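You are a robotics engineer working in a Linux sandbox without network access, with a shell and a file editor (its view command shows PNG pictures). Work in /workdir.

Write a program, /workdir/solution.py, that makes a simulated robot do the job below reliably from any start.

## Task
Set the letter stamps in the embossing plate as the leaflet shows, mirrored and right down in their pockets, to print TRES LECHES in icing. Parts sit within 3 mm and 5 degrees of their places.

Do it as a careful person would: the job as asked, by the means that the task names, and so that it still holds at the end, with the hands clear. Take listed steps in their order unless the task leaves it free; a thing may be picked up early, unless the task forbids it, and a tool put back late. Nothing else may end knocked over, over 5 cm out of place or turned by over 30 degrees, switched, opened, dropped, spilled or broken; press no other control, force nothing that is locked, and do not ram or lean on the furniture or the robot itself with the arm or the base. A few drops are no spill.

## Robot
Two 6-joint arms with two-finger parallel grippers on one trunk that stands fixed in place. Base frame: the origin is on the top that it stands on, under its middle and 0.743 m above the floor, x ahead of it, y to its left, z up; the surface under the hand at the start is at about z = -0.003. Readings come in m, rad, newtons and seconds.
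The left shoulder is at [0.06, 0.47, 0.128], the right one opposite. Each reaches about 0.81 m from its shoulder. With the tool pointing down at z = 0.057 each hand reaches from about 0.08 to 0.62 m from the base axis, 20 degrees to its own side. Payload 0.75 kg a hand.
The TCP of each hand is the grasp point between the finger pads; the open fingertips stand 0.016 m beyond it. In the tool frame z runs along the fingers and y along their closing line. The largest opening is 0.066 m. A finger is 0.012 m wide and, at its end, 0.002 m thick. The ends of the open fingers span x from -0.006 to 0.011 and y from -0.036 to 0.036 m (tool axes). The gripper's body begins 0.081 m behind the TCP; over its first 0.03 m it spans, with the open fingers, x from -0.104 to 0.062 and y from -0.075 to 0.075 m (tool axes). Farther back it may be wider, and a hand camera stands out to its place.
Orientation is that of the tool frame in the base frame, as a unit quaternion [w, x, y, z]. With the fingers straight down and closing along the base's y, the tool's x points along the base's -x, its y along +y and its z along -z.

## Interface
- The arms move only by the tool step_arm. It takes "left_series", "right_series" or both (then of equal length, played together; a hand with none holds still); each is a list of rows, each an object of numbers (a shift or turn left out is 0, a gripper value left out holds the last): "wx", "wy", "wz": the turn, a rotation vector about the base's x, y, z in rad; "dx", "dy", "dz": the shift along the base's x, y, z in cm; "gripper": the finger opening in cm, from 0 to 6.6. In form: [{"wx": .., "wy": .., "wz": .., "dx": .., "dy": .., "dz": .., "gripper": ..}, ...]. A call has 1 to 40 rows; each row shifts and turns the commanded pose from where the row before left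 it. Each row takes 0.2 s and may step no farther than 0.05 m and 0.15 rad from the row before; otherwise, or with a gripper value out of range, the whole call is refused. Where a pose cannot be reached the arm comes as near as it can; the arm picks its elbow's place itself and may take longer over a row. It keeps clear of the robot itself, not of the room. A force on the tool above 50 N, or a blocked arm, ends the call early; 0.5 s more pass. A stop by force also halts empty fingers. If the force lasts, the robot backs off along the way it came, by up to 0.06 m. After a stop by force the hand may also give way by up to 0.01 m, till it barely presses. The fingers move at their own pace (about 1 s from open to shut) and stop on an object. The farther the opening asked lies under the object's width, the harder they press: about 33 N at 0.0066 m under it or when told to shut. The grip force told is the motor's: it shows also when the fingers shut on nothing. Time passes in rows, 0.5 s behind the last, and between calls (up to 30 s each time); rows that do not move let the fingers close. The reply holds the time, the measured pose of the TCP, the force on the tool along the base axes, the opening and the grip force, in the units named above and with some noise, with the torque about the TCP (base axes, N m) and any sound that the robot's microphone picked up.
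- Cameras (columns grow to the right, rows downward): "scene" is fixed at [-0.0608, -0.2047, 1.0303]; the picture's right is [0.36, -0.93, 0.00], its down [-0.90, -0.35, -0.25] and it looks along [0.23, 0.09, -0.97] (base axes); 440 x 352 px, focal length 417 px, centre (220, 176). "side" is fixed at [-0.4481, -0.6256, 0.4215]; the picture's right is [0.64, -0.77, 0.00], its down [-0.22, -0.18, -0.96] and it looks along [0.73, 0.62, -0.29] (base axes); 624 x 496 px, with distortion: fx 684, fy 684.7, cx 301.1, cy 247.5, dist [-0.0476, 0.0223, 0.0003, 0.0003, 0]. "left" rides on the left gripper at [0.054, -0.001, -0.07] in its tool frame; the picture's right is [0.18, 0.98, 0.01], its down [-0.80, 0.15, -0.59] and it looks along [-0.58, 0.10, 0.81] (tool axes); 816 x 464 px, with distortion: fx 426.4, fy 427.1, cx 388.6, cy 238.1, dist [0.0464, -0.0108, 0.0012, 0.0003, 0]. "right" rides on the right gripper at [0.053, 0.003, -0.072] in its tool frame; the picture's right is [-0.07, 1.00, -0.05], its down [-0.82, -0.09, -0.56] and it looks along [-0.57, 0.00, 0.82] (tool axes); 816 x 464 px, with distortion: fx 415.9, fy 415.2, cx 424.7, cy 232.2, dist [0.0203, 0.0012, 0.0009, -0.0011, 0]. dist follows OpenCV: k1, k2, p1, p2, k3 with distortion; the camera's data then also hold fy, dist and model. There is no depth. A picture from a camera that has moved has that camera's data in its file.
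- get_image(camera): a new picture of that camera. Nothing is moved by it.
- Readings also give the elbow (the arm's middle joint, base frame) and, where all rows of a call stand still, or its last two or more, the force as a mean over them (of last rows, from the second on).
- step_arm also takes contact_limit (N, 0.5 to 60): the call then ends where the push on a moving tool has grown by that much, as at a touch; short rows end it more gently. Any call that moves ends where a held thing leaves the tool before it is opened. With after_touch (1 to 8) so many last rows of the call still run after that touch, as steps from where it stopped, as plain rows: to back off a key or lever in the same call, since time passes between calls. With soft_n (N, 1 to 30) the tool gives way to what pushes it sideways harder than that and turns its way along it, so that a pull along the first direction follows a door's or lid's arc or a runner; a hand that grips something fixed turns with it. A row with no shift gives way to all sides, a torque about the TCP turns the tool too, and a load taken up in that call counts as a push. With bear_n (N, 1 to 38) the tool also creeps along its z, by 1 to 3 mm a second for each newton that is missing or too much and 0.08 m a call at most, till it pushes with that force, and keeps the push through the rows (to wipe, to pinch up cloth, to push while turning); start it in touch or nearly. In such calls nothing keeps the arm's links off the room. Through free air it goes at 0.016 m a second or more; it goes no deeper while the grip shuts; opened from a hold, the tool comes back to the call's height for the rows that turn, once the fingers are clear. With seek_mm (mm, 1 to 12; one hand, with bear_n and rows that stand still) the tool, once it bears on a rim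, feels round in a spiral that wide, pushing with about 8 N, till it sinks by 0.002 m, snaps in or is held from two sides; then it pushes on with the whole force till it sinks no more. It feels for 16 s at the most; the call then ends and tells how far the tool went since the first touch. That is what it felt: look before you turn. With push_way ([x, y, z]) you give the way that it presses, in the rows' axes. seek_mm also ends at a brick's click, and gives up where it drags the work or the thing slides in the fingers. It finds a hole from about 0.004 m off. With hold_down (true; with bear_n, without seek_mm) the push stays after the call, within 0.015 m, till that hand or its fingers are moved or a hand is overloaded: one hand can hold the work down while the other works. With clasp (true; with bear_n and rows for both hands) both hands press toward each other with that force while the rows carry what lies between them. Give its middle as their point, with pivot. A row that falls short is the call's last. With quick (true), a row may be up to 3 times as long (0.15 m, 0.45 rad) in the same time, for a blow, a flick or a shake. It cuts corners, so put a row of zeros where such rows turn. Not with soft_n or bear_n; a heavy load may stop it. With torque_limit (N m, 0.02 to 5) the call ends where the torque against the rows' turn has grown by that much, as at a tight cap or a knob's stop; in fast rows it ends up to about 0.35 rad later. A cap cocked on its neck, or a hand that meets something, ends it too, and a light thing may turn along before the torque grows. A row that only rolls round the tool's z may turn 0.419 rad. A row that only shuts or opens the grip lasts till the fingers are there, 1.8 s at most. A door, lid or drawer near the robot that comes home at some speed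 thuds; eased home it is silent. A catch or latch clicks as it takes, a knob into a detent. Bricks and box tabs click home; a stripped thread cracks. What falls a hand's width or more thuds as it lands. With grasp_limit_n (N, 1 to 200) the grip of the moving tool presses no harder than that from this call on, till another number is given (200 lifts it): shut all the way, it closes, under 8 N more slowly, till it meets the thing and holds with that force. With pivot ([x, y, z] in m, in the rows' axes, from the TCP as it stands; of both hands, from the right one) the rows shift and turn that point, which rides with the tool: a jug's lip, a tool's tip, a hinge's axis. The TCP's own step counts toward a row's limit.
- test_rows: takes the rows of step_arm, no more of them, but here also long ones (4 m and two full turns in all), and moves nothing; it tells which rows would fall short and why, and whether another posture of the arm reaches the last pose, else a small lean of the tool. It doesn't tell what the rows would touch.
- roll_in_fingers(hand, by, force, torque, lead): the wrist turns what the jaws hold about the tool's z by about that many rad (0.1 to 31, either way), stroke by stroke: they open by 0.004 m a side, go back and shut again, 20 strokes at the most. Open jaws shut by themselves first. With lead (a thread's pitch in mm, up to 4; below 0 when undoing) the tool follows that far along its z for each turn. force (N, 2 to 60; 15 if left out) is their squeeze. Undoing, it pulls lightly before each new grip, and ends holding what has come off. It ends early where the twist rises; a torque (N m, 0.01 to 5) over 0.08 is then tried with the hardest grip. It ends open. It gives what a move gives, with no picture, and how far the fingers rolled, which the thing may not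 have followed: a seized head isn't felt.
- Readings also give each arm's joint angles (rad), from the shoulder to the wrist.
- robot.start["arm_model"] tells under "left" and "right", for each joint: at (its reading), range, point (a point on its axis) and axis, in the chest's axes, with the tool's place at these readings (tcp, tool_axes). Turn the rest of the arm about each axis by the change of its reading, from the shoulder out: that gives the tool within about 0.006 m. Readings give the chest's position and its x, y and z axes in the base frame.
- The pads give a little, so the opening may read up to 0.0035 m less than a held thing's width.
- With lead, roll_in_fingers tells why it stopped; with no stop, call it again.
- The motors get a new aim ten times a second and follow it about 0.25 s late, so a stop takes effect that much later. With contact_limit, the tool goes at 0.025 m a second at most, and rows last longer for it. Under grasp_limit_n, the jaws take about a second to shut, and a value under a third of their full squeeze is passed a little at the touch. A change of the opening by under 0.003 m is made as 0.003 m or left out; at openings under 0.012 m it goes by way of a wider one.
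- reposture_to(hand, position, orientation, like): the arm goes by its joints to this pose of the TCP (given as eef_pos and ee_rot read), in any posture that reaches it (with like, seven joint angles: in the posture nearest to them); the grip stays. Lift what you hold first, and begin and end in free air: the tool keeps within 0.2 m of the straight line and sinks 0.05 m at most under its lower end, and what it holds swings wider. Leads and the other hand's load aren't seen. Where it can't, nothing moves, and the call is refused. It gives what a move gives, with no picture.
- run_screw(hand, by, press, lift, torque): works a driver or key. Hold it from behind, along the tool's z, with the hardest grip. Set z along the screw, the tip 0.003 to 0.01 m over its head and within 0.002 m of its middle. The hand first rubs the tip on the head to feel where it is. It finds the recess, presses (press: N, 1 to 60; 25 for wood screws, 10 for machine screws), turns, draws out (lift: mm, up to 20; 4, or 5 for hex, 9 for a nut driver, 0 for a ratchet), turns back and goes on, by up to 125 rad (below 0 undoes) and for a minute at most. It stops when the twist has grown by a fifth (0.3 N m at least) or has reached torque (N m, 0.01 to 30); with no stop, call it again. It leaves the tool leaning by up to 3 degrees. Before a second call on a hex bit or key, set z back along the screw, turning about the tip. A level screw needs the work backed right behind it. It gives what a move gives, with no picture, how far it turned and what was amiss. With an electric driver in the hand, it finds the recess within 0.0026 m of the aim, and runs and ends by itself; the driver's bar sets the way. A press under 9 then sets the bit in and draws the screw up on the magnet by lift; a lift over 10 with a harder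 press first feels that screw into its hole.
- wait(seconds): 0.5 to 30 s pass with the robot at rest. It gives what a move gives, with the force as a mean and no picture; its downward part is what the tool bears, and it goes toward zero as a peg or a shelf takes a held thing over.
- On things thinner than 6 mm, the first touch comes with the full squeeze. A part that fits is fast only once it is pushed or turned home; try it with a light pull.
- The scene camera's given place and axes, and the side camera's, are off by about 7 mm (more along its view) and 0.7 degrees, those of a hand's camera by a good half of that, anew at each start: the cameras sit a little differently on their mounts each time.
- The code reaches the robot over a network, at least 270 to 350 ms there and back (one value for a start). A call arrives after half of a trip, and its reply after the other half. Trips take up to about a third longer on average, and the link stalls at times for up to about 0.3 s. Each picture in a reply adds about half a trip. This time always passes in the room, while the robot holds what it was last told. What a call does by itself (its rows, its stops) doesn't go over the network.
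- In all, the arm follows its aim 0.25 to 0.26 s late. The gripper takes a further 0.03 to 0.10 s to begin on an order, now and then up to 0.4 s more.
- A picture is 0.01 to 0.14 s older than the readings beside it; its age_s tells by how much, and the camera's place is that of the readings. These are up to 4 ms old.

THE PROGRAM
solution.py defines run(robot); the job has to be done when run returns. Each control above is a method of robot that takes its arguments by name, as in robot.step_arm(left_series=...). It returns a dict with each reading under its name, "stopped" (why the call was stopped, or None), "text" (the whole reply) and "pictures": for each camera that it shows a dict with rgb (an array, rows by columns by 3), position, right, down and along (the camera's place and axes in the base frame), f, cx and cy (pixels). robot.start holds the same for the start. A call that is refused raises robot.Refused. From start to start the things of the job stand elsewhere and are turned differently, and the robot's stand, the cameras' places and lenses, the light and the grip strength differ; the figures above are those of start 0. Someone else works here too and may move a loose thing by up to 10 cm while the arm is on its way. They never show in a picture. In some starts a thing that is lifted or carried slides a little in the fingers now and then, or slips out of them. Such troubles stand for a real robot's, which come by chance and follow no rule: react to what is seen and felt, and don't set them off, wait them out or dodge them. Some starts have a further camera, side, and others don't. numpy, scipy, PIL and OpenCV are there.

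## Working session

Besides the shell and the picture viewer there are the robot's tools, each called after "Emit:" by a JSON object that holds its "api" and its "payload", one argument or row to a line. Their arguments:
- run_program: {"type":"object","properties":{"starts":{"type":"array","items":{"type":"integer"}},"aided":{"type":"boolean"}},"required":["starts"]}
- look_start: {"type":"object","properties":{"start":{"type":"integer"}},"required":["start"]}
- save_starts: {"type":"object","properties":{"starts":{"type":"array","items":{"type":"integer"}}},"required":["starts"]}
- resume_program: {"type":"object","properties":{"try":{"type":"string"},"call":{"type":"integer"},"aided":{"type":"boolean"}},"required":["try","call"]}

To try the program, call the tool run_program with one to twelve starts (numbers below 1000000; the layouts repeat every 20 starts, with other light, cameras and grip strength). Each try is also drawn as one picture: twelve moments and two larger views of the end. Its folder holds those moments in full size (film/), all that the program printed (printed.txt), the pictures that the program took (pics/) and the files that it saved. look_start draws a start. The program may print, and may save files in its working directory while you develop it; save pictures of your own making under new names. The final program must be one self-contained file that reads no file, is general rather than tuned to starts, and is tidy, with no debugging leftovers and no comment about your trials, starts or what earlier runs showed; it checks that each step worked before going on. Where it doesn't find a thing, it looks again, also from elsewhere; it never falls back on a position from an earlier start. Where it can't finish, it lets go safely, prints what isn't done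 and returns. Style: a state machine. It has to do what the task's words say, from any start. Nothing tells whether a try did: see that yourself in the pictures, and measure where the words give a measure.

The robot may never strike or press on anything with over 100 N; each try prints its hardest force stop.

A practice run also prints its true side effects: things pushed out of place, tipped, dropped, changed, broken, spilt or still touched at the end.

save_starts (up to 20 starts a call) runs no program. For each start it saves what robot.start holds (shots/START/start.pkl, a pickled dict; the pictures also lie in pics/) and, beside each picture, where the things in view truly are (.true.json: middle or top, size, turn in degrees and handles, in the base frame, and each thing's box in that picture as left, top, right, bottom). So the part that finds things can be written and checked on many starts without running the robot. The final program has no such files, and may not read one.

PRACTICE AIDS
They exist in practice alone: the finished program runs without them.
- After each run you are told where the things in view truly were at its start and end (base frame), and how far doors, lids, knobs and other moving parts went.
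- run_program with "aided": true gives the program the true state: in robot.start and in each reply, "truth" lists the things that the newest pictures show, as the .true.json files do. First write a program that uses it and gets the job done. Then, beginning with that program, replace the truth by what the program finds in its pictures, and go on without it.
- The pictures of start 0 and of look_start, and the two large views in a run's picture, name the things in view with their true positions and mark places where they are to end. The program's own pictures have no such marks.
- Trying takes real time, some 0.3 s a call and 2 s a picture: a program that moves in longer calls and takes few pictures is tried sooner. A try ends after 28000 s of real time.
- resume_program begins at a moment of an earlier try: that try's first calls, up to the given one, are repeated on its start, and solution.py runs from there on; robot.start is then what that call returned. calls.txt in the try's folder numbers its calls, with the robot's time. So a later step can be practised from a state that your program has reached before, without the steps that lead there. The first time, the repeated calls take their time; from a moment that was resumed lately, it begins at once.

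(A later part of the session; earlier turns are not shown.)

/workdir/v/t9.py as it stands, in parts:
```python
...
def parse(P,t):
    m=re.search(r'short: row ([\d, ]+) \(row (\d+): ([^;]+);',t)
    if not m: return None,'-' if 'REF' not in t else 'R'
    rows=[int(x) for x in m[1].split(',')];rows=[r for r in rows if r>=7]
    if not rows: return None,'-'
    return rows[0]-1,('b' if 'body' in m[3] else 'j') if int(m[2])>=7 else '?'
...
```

```bash
cd /workdir && grep -v '^   seat.*True\|^   TEST\|^   TEXT' runs/014_start67/trace.txt | awk '/^\[4[6-9][0-9]-/{p=1} p' | cut -c1-760; grep -h '!\|try_again' runs/014_start{66,77}/trace.txt | cut -c1-500
```

```text
[466-467] decide left cost 0.0/0.0 final True w 24 open 38 pitch 0 to (215.3 35.8 12.9) yaw -95 tilt 0 cpu 0 -> grasp
[468-480] grasp hold (-0.1 0.1 -0.1)(-0.4 -0.0 -0.7) w 0.0229 cpu 0 -> carry_over
[485-492] aim hold (-0.1 -0.5 -0.1)(-0.3 0.8 -1.6) w 0.0229 miss (-0.1 -0.7 -0.3)(-0.2 -0.5 14.1) cpu 1 -> insert
[493-502] insert 10 (-0.2 -0.8 -0.3) (-0.2 0.1 11.2) (-0.0 -0.5 8.4) (-0.2 -0.0 7.8) (-0.2 -0.0 7.8) (-0.1 -0.0 7.7) (-0.0 0.0 7.6) (0.2 0.1 7.4) (0.3 0.3 1.9) (0.4 0.1 1.5) (0.5 0.0 1.4) cpu 0 -> release
[503-507] release plate (243.9 46.8 10.3) yaw -95 tilt 1 cpu 0 -> choose
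[508-515] locate H (91.3 -166.1 9.3) yaw -36 tilt 1 read True cpu 4 -> decide
[516-517] decide right cost 0.4/0.1 final True w 24 open 38 pitch 10 to (217.1 62.5 11.9) yaw -95 tilt 1 cpu 0 -> grasp
[518-530] grasp hold (0.2 -0.1 0.2)(-0.7 0.0 0.6) w 0.0229 cpu 2 -> carry_over
[535-542] aim hold (-0.4 -1.3 0.5)(1.1 -0.3 -5.4) w 0.0229 miss (1.7 -0.0 0.0)(0.2 -1.3 15.5) cpu 1 -> insert
[543-557] insert 15 (2.2 -0.1 0.3) (0.7 -1.0 14.6) (0.3 -1.5 12.0) (0.4 -1.1 9.6) (0.5 -1.0 9.4) (0.5 -1.0 9.4) (0.6 -1.1 9.3) (0.6 -1.2 9.2) (0.5 -1.1 9.1) (0.5 -1.1 9.1) (0.5 -1.1 9.0) (0.5 -1.0 8.9) (0.4 -1.0 8.8) (0.4 -1.0 8.8) (0.4 -1.0 8.8) (0.4 -1.1 8.8) cpu 0 -> try_again
[558-557] try_again  cpu 0 -> carry_over
[562-569] aim hold (-0.3 0.3 0.2)(0.5 -0.1 -4.0) w 0.0229 miss (-1.0 0.1 0.2)(-1.3 -1.5 14.9) cpu 1 -> insert
[570-582] insert 13 (-0.5 0.2 0.0) (-1.4 -1.3 13.0) (-1.6 -1.3 10.8) (-1.6 -1.6 9.3) (-0.0 -1.0 8.6) (0.1 -0.6 6.8) (0.1 -0.6 6.8) (0.1 -0.6 6.8) (-0.1 -0.5 5.6) (0.3 -0.5 4.9) (0.2 -0.3 3.8) (0.4 -0.4 2.5) (0.5 -0.4 2.4) (0.5 -0.4 2.3) cpu 0 -> release
[583-587] release plate (244.0 46.9 10.9) yaw -94 tilt 1 cpu 0 -> choose
[588-655] survey (244.2 47.2 11.0) yaw -94 tilt 1 S2.1(195.5 -218.0) A1.5(131.0 -143.8) P1.1T0.3(179.0 218.5) L1.1(282.5 -374.0) spots 673 cpu 5 -> choose
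[656-659] locate E (179.0 218.5 7.4) yaw 0 tilt 0 read False cpu 1 -> choose
[660-665] locate E (280.2 -374.5 3.2) yaw 178 tilt 0 read True cpu 1 -> decide
[666-667] decide right cost 1.6/0.6 final True w 24 open 38 pitch 20 to (219.4 89.8 12.5) yaw -94 tilt 1 cpu 0 -> decide
[668-669] decide right cost 1.6/0.6 final True w 24 open 38 pitch 20 to (219.4 89.8 12.5) yaw -94 tilt 1 cpu 0 -> grasp
[670-682] grasp hold (0.4 -0.2 -0.0)(-0.1 0.0 -0.8) w 0.0229 cpu 0 -> carry_over
[687-694] aim hold (-0.0 1.2 0.3)(0.9 -0.1 0.1) w 0.0229 miss (0.8 -0.1 -0.0)(-0.5 -0.4 21.7) cpu 1 -> insert
[695-721] insert 27 (1.7 0.8 0.0) (-0.2 0.4 22.1) (0.4 1.3 22.3) (0.3 1.1 21.1) (0.6 1.4 20.1) (0.5 1.8 18.9) (0.6 2.1 16.4) (0.6 2.3 14.0) (0.7 2.8 11.0) (-0.4 1.0 8.4) (-0.5 0.9 8.3) (-0.4 -1.2 7.4) (-0.0 -1.3 7.4) (-0.0 -1.3 7.4) (0.4 0.1 8.0) (0.4 0.1 8.0) (0.5 0.2 7.9) (0.6 0.2 7.9) (0.6 0.1 7.8) (0.6 0.1 7.8) (0.6 0.1 7.8) (0.8 0.4 8.0) (0.7 0.4 8.0) (0.1 -0.2 7.4) (-0.0 -0.2 7.3) (-0.0 -0.2 7.3) (0.0 -0.3 7.3) (0.0 -0.3 7.3) cpu 0 -> try_again
[722-721] try_again  cpu 0 -> carry_over
[726-733] aim hold (0.1 1.3 0.1)(-0.6 -0.4 0.6) w 0.0229 miss (-0.8 -0.0 -0.2)(-0.2 -0.8 12.9) cpu 1 -> insert
[734-742] insert 9 (-0.3 0.0 -0.4) (-0.3 -0.8 9.8) (-0.2 -0.5 9.8) (-0.1 -0.2 9.9) (0.1 0.1 7.4) (-0.0 0.2 6.5) (0.1 0.0 5.1) (0.1 0.2 2.7) (0.3 0.3 1.2) (0.3 0.4 1.2) cpu 0 -> release
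[743-747] release plate (244.3 46.6 11.1) yaw -94 tilt 0 cpu 0 -> choose
[748-753] locate S (199.1 -218.3 8.2) yaw -129 tilt 0 read True cpu 0 -> decide
[754-755] decide right cost 1.7/0.6 final True w 24 open 38 pitch 20 to (221.3 116.0 13.3) yaw -94 tilt 0 cpu 0 -> grasp
[756-768] grasp hold (-0.4 -0.1 0.3)(-0.4 0.0 0.1) w 0.0229 cpu 0 -> carry_over
[774-781] aim hold (-0.6 -3.7 0.2)(-1.0 0.1 -0.4) w 0.0229 miss (-4.0 0.3 -0.0)(-0.6 -0.4 13.3) cpu 1 -> try_again
[782-781] try_again  cpu 0 -> carry_over
[786-793] aim hold (-0.5 0.7 0.2)(-0.5 0.1 -0.8) w 0.0229 miss (-0.1 0.0 -0.1)(0.5 1.3 16.4) cpu 1 -> insert
[794-830] insert 37 (-0.4 -0.2 -0.1) (1.1 2.7 15.6) (0.6 1.9 14.0) (0.8 2.1 13.4) (-0.2 2.6 10.8) (0.1 1.1 8.3) (-0.5 -0.9 6.3) (-0.6 -1.1 6.4) (-0.6 -1.0 6.4) (0.2 1.0 7.2) (0.3 1.2 7.3) (0.2 -1.1 6.5) (0.2 -1.1 6.5) (0.7 0.1 6.8) (-0.6 1.2 7.2) (-0.5 -0.7 6.1) (0.1 1.0 7.1) (0.1 1.0 7.1) (-0.2 -1.2 6.3) (-0.2 -1.2 6.3) (0.4 0.7 7.1) (0.5 0.7 7.1) (-1.1 -0.4 6.7) (-1.2 -0.4 6.7) (0.8 -0.2 6.6) (1.1 0.6 7.2) (0.7 0.1 6.9) (0.7 0.1 6.9) (-1.2 0.7 7.1) (-1.3 0.7 7.0) (-0.5 0.1 6.3) (-0.1 -0.5 6.0) (-0.1 -0.6 5.9) (-0.2 0.3 5.3) (-0.2 0.3 4.3) (0.1 0.1 2.0) (0.0 0.4 0.3) (0.1 0.4 0.0) cpu 0 -> release
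[831-835] release plate (243.9 46.1 10.8) yaw -94 tilt 1 cpu 0 -> choose
[836-847] proofread  cpu 0 -> finish
[848-849] finish  cpu 0 -> None
[179-196] insert 18 (-1.0 -0.8 -0.1) (-0.3 -0.0 17.1) (-0.1 -0.3 15.8) (0.2 -0.9 15.3) (0.2 -0.6 13.5) (0.4 -0.9 12.0) (0.1 -0.8 10.9) (0.5 -1.3 10.9) (0.9 -1.6 10.4) (1.1 -2.0 10.3) (0.7 -1.4 9.0) (-0.6 0.7 9.0) (-0.5 0.8 8.5) (-0.5 0.8 8.5) (0.7 0.4 8.4) (0.5 -0.1 8.1) (0.4 -0.1 8.0) (0.2 -0.3 8.1) (0.2 -0.3 8.0) cpu 0 -> try_again
[197-196] try_again  cpu 0 -> carry_over
[129-136] insert 8 (-0.9 -0.3 -0.0) (0.1 1.3 10.4) (0.1 1.1 10.5) (0.3 1.0 10.6) (0.4 0.5 10.8) (1.0 -0.6 11.7) (0.9 -0.8 11.8) (1.3 -1.4 11.2) (1.6 -2.1 11.7) cpu 0 -> try_again
[137-136] try_again  cpu 0 -> carry_over
```

View /workdir/runs/014_start60/film.png

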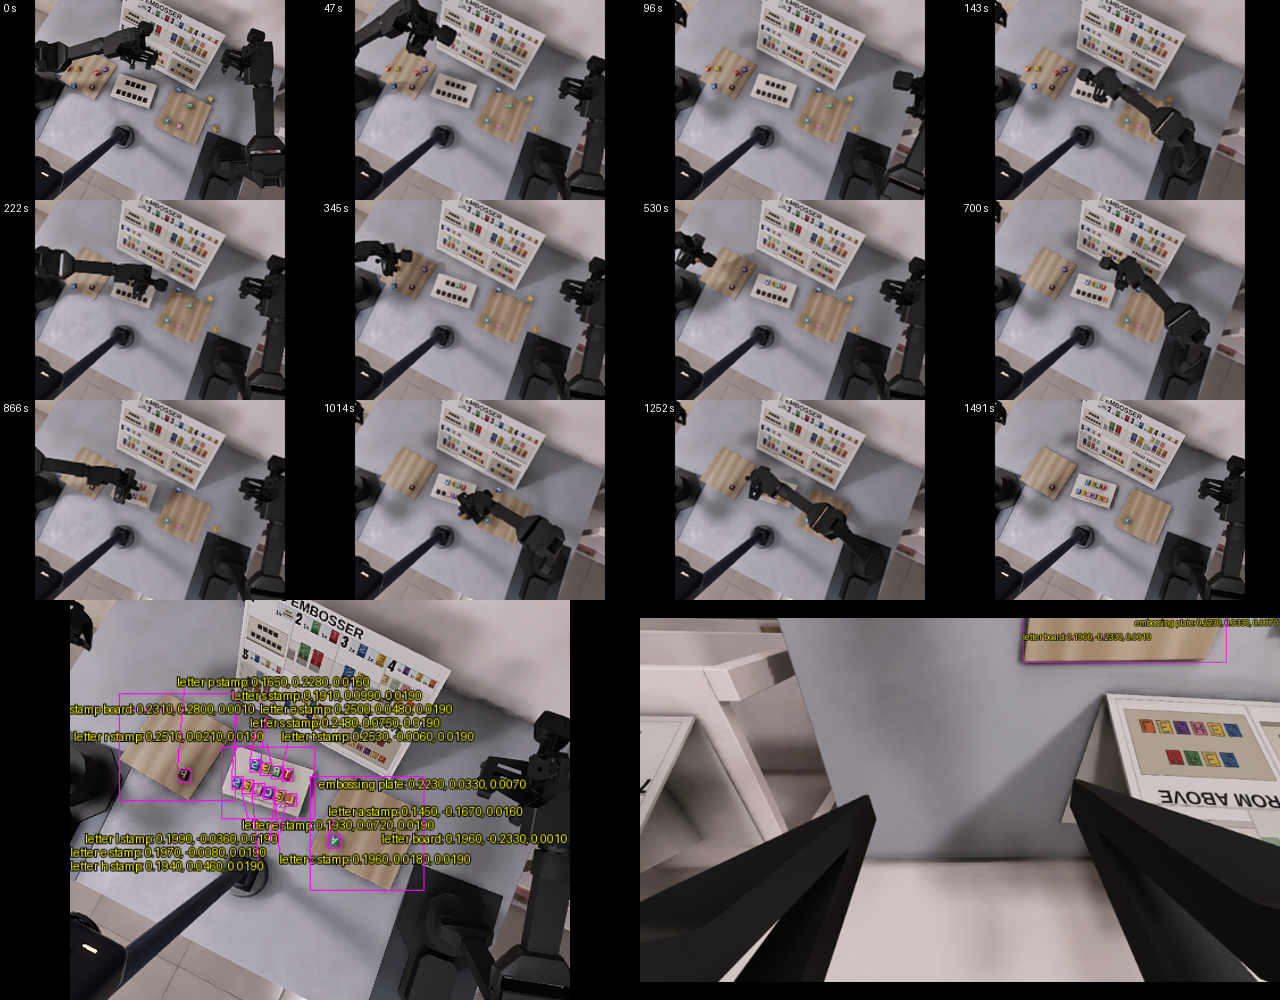

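```bash
cd /workdir && cat src/20_view.py src/35_calibration.py src/45_survey.py
```

```text
# ------------------------------------------------- pictures and edge fitting

# Points on a model's visible edges. 'across' points to the side that is
# brighter (polarity 1), less white (-1) or just of another colour (0).
Edges = namedtuple("Edges", "points along across polarity weight")
Fit = namedtuple("Fit", "pose edges seen support error")


def edge(start, end, count, across, polarity=0, weight=1.0, inset=0.12):
    start, end = np.asarray(start, float), np.asarray(end, float)
    share = inset + (1 - 2 * inset) * (np.arange(count)[:, None] + 0.5) / count
    ones = np.ones(count)
    return Edges(start + share * (end - start), np.outer(ones, unit(end - start)),
                 np.outer(ones, across), polarity * ones, weight * ones)


def join(parts):
    return Edges(*map(np.concatenate, zip(*parts)))


def select(edges, chosen):
    return Edges(*(column[chosen] for column in edges))


def sample(image, pixels):
    """The image's values at the pixels; zero outside it."""
    grid = np.clip(pixels, -1e4, 1e4).astype(np.float32)
    values = cv2.remap(image, grid.reshape(len(grid), -1, 2), None, cv2.INTER_LINEAR)
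    return values.reshape(grid.shape[:-1] + image.shape[2:])


def camera_pose(picture):
    axes = np.array([picture["right"], picture["down"], picture["along"]]).T
    return make_pose(Rotation.from_matrix(axes).as_matrix(), picture["position"])


class View:
    """A picture with its lens, the camera's pose and the part that no finger hides."""

    def __init__(self, picture, pose):
        self.pose = pose
        self.focal = np.array([picture["f"], picture.get("fy", picture["f"])])
        self.centre = np.array([picture["cx"], picture["cy"]])
        self.distortion = np.array(picture.get("dist", np.zeros(5)), float)
        self.image = cv2.GaussianBlur(np.asarray(picture["rgb"], np.float32), (0, 0), 0.8)
        colour_and_whiteness = np.dstack([self.image, self.image.min(-1)])
        self.slopes = [cv2.Sobel(colour_and_whiteness, -1, *order, scale=1 / 8) for order in ((1, 0), (0, 1))]
        self.free = np.zeros(self.image.shape[:2], np.uint8)
        self.free[3:-3, 3:-3] = 1

    @property
    def eye(self):
        return self.pose[:3, 3]

    def relative_to(self, frame):
        view = copy(self)
        view.pose = inverse(frame) @ self.pose
        return view

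    def project(self, points):
        local = carry(inverse(self.pose), points)
        depth = np.maximum(local[..., 2], 1e-4)
        x, y = local[..., 0] / depth, local[..., 1] / depth
        k1, k2, p1, p2, _ = self.distortion
        r2 = x * x + y * y
        near = np.minimum(r2, 2.5)
        radial = 1 + k1 * near + k2 * near * near
        skew = np.stack([2 * p1 * x * y + p2 * (r2 + 2 * x * x), 2 * p2 * x * y + p1 * (r2 + 2 * y * y)], -1)
        return (np.stack([x * radial, y * radial], -1) + skew * (r2 < 2.5)[..., None]) * self.focal + self.centre

    def ray(self, pixel):
        flat = ((np.asarray(pixel, float) - self.centre) / self.focal).reshape(1, 1, 2)
        x, y = cv2.undistortPoints(flat, np.eye(3), self.distortion)[0, 0]
        return unit(self.pose[:3, :3] @ [x, y, 1])

    def at_height(self, pixel, height):
        ray = self.ray(pixel)
        return self.eye + ray * (height - self.eye[2]) / min(ray[2], -1e-3)

    def scale_at(self, points):
        """Pixels per metre."""
        return self.focal[0] / np.maximum(carry(inverse(self.pose), points)[..., 2], 0.01)

    def cover(self, corners, margin=0):
        """The pixels that a convex body covers."""
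        mask = np.zeros_like(self.free)
        hull = cv2.convexHull(np.clip(self.project(corners), -2e4, 2e4).round().astype(np.int32))
        cv2.fillConvexPoly(mask, hull, 1)
        if margin:
            cv2.polylines(mask, [hull], True, 1, 2 * margin)
        return mask

    def without(self, bodies, margin=3):
        free = self.free.copy()
        for corners in bodies:
            free[self.cover(corners, margin) > 0] = 0
        return free

    def sees(self, points):
        return sample(self.free, self.project(points)) > 0

    def contrast(self, pixels, normals, polarity):
        """How strongly the picture has an edge of that direction and polarity there."""
        right, down = (sample(slope, pixels) for slope in self.slopes)
        across = right * normals[..., :1] + down * normals[..., 1:]
        along = down * normals[..., :1] - right * normals[..., 1:]
        strength = np.where(polarity == 0, length(across) / 2, np.where(polarity > 0, across[..., :3].mean(-1),
                                                                        -across[..., 3]))
        return np.maximum(strength, 0) * (length(along) < 0.5 * length(across))

    def trace(self, pose, edges):
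        """The edge points in space and in the picture, with their normals in the picture."""
        points = carry(pose, edges.points)
        pixels = self.project(points)
        along = self.project(carry(pose, edges.points + 1e-4 * edges.along)) - pixels
        across = self.project(carry(pose, edges.points + 1e-4 * edges.across)) - pixels
        normals = unit(along[:, ::-1] * [-1, 1])
        return points, pixels, normals * np.where((normals * across).sum(1) < 0, -1, 1)[:, None]


def find_edges(view, pixels, normals, polarity, span, free):
    """Searches along each normal; gives the offset and the strength of the edge found."""
    offsets = np.arange(-np.ceil(span) - 1, np.ceil(span) + 1.5)
    line = pixels[:, None] + offsets[None, :, None] * normals[:, None]
    contrast = view.contrast(line, normals[:, None], polarity[:, None])
    before, middle, after = contrast[:, :-2], contrast[:, 1:-1], contrast[:, 2:]
    peaks = (middle >= before) & (middle > after) & (sample(free, line[:, 1:-1]) > 0)
    merit = peaks * np.sqrt(middle) * np.exp(-0.7 * (offsets[1:-1] / span) ** 2)
    best = np.arange(len(pixels)), merit.argmax(1)
    bend = np.maximum(2 * middle[best] - before[best] - after[best], 1e-6)
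    fraction = np.clip((after[best] - before[best]) / (2 * bend), -0.5, 0.5)
    return offsets[1:-1][best[1]] + fraction, middle[best] * peaks[best]


def fit_edges(view, pose, outline, spans, spread, prior=None, free=None):
    """Moves the pose till the model's outline lies on the picture's edges.

    outline(eye) gives the edges seen from a point in the model's frame, spans
    are the search ranges in pixels, and spread tells how far the pose may be
    expected to lie from the prior (three turns, three shifts).
    """
    prior = pose if prior is None else prior
    free = view.free if free is None else free
    stiffness = np.diag(1 / np.square(spread))
    for span in spans:
        edges = outline(carry(inverse(pose), view.eye))
        points, pixels, normals = view.trace(pose, edges)
        seen = sample(free, pixels) > 0
        offset, strength = find_edges(view, pixels, normals, edges.polarity, span, free)
        clarity = seen * np.clip((strength - 1.0) / 2.5, 0, 1)
        gain = np.stack([((view.project(points + 1e-4 * axis) - pixels) * normals).sum(1) / 1e-4
                         for axis in np.eye(3)], 1)
        jacobian = np.hstack([np.cross(points - pose[:3, 3], gain), gain])
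        pull = stiffness @ step_between(pose, prior)
        step = np.zeros(6)
        for tolerance in span * np.array([0.8, 0.5, 0.35, 0.3]):
            miss = offset - jacobian @ step
            weight = clarity * edges.weight / (1 + (miss / tolerance) ** 2) ** 2 / (0.3 + 0.2 * span) ** 2
            information = jacobian.T @ (jacobian * weight[:, None]) + stiffness
            step = np.linalg.solve(information, jacobian.T @ (weight * offset) + pull)
        pose = stepped(pose, step)
    support = clarity * np.exp(-0.5 * ((offset - jacobian @ step) / (0.5 * spans[-1])) ** 2)
    return Fit(pose, edges, seen, support, np.sqrt(np.diag(np.linalg.inv(information))))


def share_found(fit, chosen=True):
    """The share of the visible edge points, of all or of those chosen, that the picture bears out."""
    weight = fit.edges.weight * fit.seen * chosen
    return (weight * fit.support).sum() / max(weight.sum(), 1e-6)


def evidence(fit):
    return (fit.edges.weight * fit.seen * (fit.support - 0.5)).sum()


def ground_grid(low, high, cell, height):
    x, y = np.meshgrid(np.arange(low[0], high[0], cell), np.arange(low[1], high[1], cell), indexing="ij")
    return np.stack([x, y, np.full_like(x, height)], -1)


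# -------------------------------------------------------------- calibration

JOINT_SPREAD = np.array([1.2, 0.8, 1.0, 2.5, 1.8, 2.5]) * DEG
MOUNT_SPREAD = np.r_[[0.4 * DEG] * 3, [0.5 * MM] * 3]
SIGHTING_SPREAD = np.r_[[0.15 * DEG] * 3, [0.3 * MM] * 3]

Sighting = namedtuple("Sighting", "calibration joints plate error")


class Calibration:
    """An arm's joint offsets and its camera's mount: they turn readings into true poses."""

    def __init__(self, kinematics, mount):
        self.kinematics, self.mount = kinematics, mount
        self.offsets = np.zeros(6)

    def true(self, read):
        return self.kinematics.forward(self.kinematics.joints(read) + self.offsets)


def calibrate(calibrations, sightings, plate):
    """Adjusts the calibrations till all sightings agree on one level plate; gives that, or None."""
    def unpack(values):
        level = make_pose(turn((heading(plate[:3, 0]) + values[0] * DEG) * Z), plate[:3, 3] + values[1:4] * MM)
        return level, {calibration: (part[:6] * JOINT_SPREAD, stepped(calibration.mount, part[6:] * MOUNT_SPREAD))
                       for calibration, part in zip(calibrations, values[4:].reshape(-1, 12))}

    def misfits(values):
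        level, settings = unpack(values)
        rows = []
        for calibration, joints, seen, error in sightings:
            offsets, mount = settings[calibration]
            miss = step_between(level, calibration.kinematics.forward(joints + offsets) @ mount @ seen)
            rows.append(miss / np.hypot(2 * error, SIGHTING_SPREAD))
        return np.array(rows)

    def residuals(values):
        return np.r_[misfits(values).ravel(), values[4:]]

    values = least_squares(residuals, np.zeros(4 + 12 * len(calibrations)), method="lm", max_nfev=200).x
    values = least_squares(residuals, values, loss="cauchy", f_scale=3, max_nfev=12).x
    agreed = np.abs(misfits(values)).max(1) < 6
    if any(np.mean([ok for ok, sighting in zip(agreed, sightings) if sighting.calibration is calibration]) < 0.75
           for calibration in calibrations):
        return None
    level, settings = unpack(values)
    for calibration, setting in settings.items():
        calibration.offsets, calibration.mount = setting
    return level


# ------------------------------------------------------ surveying the table

HUES = {"T": 5, "P": 21, "L": 32, "E": 53, "R": 128, "A": 182, "S": 215, "C": 274, "H": 337}
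HUE_BANDS = ((5, 12), (27, 13), (55, 15), (128, 35), (180, 16), (215, 18), (274, 25), (338, 22))
SHADE_HUE = 220
WORK_AREA = (-0.1, -0.62), (0.66, 0.62)
LEAFLET_SLOPE = 62 * DEG
LEAFLET_SHEET = 0.33

Patch = namedtuple("Patch", "letter centre merit")
Leaflet = namedtuple("Leaflet", "face half_width")


def hue_gap(a, b):
    return np.abs((a - b + 180) % 360 - 180)


def look_alikes(letter):
    return [other for other in HUES if hue_gap(HUES[letter], HUES[other]) < 33]


def plate_white(views, plate):
    """The colour in which a camera shows the bare strip amid the plate."""
    points = carry(plate, np.outer(np.linspace(-90, 90, 19) * MM, X))
    return np.median(np.vstack([sample(view.image, view.project(points))[view.sees(points)] for view in views]), 0)


def letter_by_colour(hue, dim):
    letters = "TP" if dim and hue < 45 else set(HUES) - {"P"}
    return min(letters, key=lambda letter: hue_gap(hue, HUES[letter]))


def surroundings(image):
    return cv2.medianBlur(np.clip(image * 170, 0, 255).astype(np.uint8), 41) / 170


def colour_patches(view, white, height, free):
    """The stamp-sized patches of colour in a picture, placed at the given height, the clearest first."""
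    cell = 1.5 * MM
    grid = ground_grid(*WORK_AREA, cell, height)
    pixels = view.project(grid)
    near = (sample(free, pixels) > 0) & (length(view.eye - grid) < min(0.58, 1.8 * (view.eye[2] - height)))
    hue, saturation, value = cv2.split(cv2.cvtColor(sample(view.image, pixels) / white, cv2.COLOR_RGB2HSV))
    warm = near & (hue_gap(hue, 40) < 45) & (saturation > 0.12) & (value > 0.25)
    wood = np.maximum(np.median(saturation[warm]) if warm.sum() > 2500 else 0.24, surroundings(saturation))
    vivid = near & np.where(warm, saturation > 1.25 * wood + 0.08, (saturation * value > 0.12) & (value > 0.35))
    vivid &= (hue_gap(hue, SHADE_HUE) > 35) | (saturation > 0.3)
    light = surroundings(value)
    found = []
    for middle, width in HUE_BANDS:
        mask = vivid & (hue_gap(hue, middle) < width)
        inner, outer = (cv2.GaussianBlur(mask.astype(np.float32), (0, 0), size * MM / cell) for size in (7, 17))
        merit = inner - outer
        for peak in zip(*np.nonzero((merit > 0.25) & (merit == cv2.dilate(merit, np.ones((19, 19)))))):
            inside = mask & (length(grid - grid[peak]) < 12 * MM)
            tint = (middle + np.median((hue[inside] - middle + 180) % 360 - 180)) % 360
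            dim = np.percentile(value[inside], 70) < 0.85 * light[peak]
            found.append(Patch(letter_by_colour(tint, dim), grid[peak], merit[peak]))
    patches = []
    for patch in sorted(found, key=lambda entry: -entry.merit):
        if all(length(patch.centre - other.centre) > 16 * MM for other in patches):
            patches.append(patch)
    return patches


def find_leaflet(view, table, beyond=0.26):
    """The leaflet, or None: a long edge with print above it and bare table before it.

    Its face's frame has the origin amid its foot, x to the right and y up the sheet.
    """
    cell = 4 * MM
    busy = np.clip(length(np.dstack(view.slopes)) / 5.8 - 1, 0, 1)
    sheet = ground_grid((-0.45, -0.04), (0.45, 0.15), cell, 0)
    rise = sheet[0, :, 1]
    best, leaflet = 22, None
    for distance, yaw in product(np.arange(beyond, 0.68, 0.003), np.arange(-120, -59, 1.0) * DEG):
        face = make_pose(turn(yaw * Z) @ turn(LEAFLET_SLOPE * X), (distance, 0, table))
        foot, above = (view.project(carry(face, sheet[:, 0] * X + up * Y)) for up in (0, MM))
        normals = unit(np.gradient(foot, axis=0)[:, ::-1] * [-1, 1])
        normals *= np.sign(((above - foot) * normals).sum())
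        edged = np.clip(view.contrast(foot, normals, 1) / 4, 0, 1)
        if edged.sum() < 55:
            continue
        detail = sample(busy, view.project(carry(face, sheet)))
        printed = np.clip(detail[:, rise > 0].mean(1) / 0.2, 0, 1)
        total = np.r_[0, np.cumsum(edged * printed - 0.5 * detail[:, rise < -0.012].mean(1) - 0.3)]
        runs = np.triu(total - total[:, None])
        if runs.max() > best:
            first, last = np.unravel_index(runs.argmax(), runs.shape)
            middle = sheet[0, 0, 0] + (first + last - 1) * cell / 2
            best, leaflet = runs.max(), Leaflet(face @ make_pose(position=middle * X), (last - first) * cell / 2)
    return leaflet


def leaflet_body(leaflet, view):
    """The part of the leaflet that lies before a camera, as a list of no or one convex body."""
    half = leaflet.half_width + 10 * MM
    points = carry(leaflet.face, ground_grid((-half, 0), (half + MM, LEAFLET_SHEET), half / 20, 0).reshape(-1, 3))
    points = points[carry(inverse(view.pose), points)[:, 2] > 20 * MM]
    return [points] if len(points) else []


def bareness(view, white, grid, free):
    """For each point of a grid: 1 if the picture shows the plain grey top, -1 if something else, 0 if unseen."""
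    pixels = view.project(grid)
    colour = cv2.GaussianBlur(sample(view.image, pixels) / white, (0, 0), 0.7)
    slope = length(np.dstack(np.gradient(colour, axis=(0, 1)))) / np.maximum(colour.max(-1), 0.1)
    seen = (sample(free, pixels) > 0) & (length(view.eye - grid) < 1.6 * view.eye[2])
    grey = (colour > [0.75, 0.8, 0.87] * colour.max(-1, keepdims=True)).all(-1) & (colour.max(-1) > 0.35)
    return seen * np.where(grey & (slope < 0.06), 1, -1)


def roomy_spots(bare, grid):
    """Points of the grid with bare table all round them."""
    room = cv2.distanceTransform(bare.astype(np.uint8), cv2.DIST_L2, 5) * length(grid[1, 0] - grid[0, 0])
    return grid[::4, ::4][room[::4, ::4] > 24 * MM]
```

```bash
cd /workdir && cat src/*.py > /tmp/final.py && python3 - <<'EOF'
import ast,re
from collections import Counter
s=open('/tmp/final.py').read();t=ast.parse(s)
words=Counter(re.findall(r'[A-Za-z_]\w*',s))
names=set()
for n in ast.walk(t):
    if isinstance(n,(ast.FunctionDef,ast.ClassDef)): names.add(n.name)
    if isinstance(n,ast.Name) and isinstance(n.ctx,ast.Store): names.add(n.id)
    if isinstance(n,ast.Attribute) and isinstance(n.ctx,ast.Store): names.add(n.attr)
    if isinstance(n,ast.alias): names.add(n.asname or n.name)
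    if isinstance(n,ast.arg): names.add(n.arg)
print('used once:',[n for n in names if words[n]<2])
for f in ast.walk(t):
    if isinstance(f,ast.FunctionDef):
        st={n.id for n in ast.walk(f) if isinstance(n,ast.Name) and isinstance(n.ctx,ast.Store)}|{a.arg for a in f.args.args}
        ld={n.id for n in ast.walk(f) if isinstance(n,ast.Name) and isinstance(n.ctx,ast.Load)}
        u=st-ld-{'_','self'}
        if u: print(f.name,u)
print('long:',[(i+1,len(l)) for i,l in enumerate(s.split('\n')) if len(l)>120])
print([l for l in s.split('\n') if re.search(r'print\(|open\(|truth|pickle',l)])
print(len(s.split('\n')))
EOF
```

```text
used once: []
plate_outline {'eye'}
long: []
['        print("All stamps of", " ".join(WORDS), "are set.")', '            print("The hand could not be taken clear:", setback)', '        print(f"Not done: {self.trouble}. Not set: {\', \'.join(missing) or \'none\'}.")']
1828
```

```bash
cd /workdir && cat src/*.py > solution.py && python3 -c "import solution; print('ok')" && grep -c 'DROP\|pickle\|trace.txt' solution.py; md5sum solution.py
```

```text
ok
0
0b5977c974a43d98a9476f22d528928f  solution.py
```

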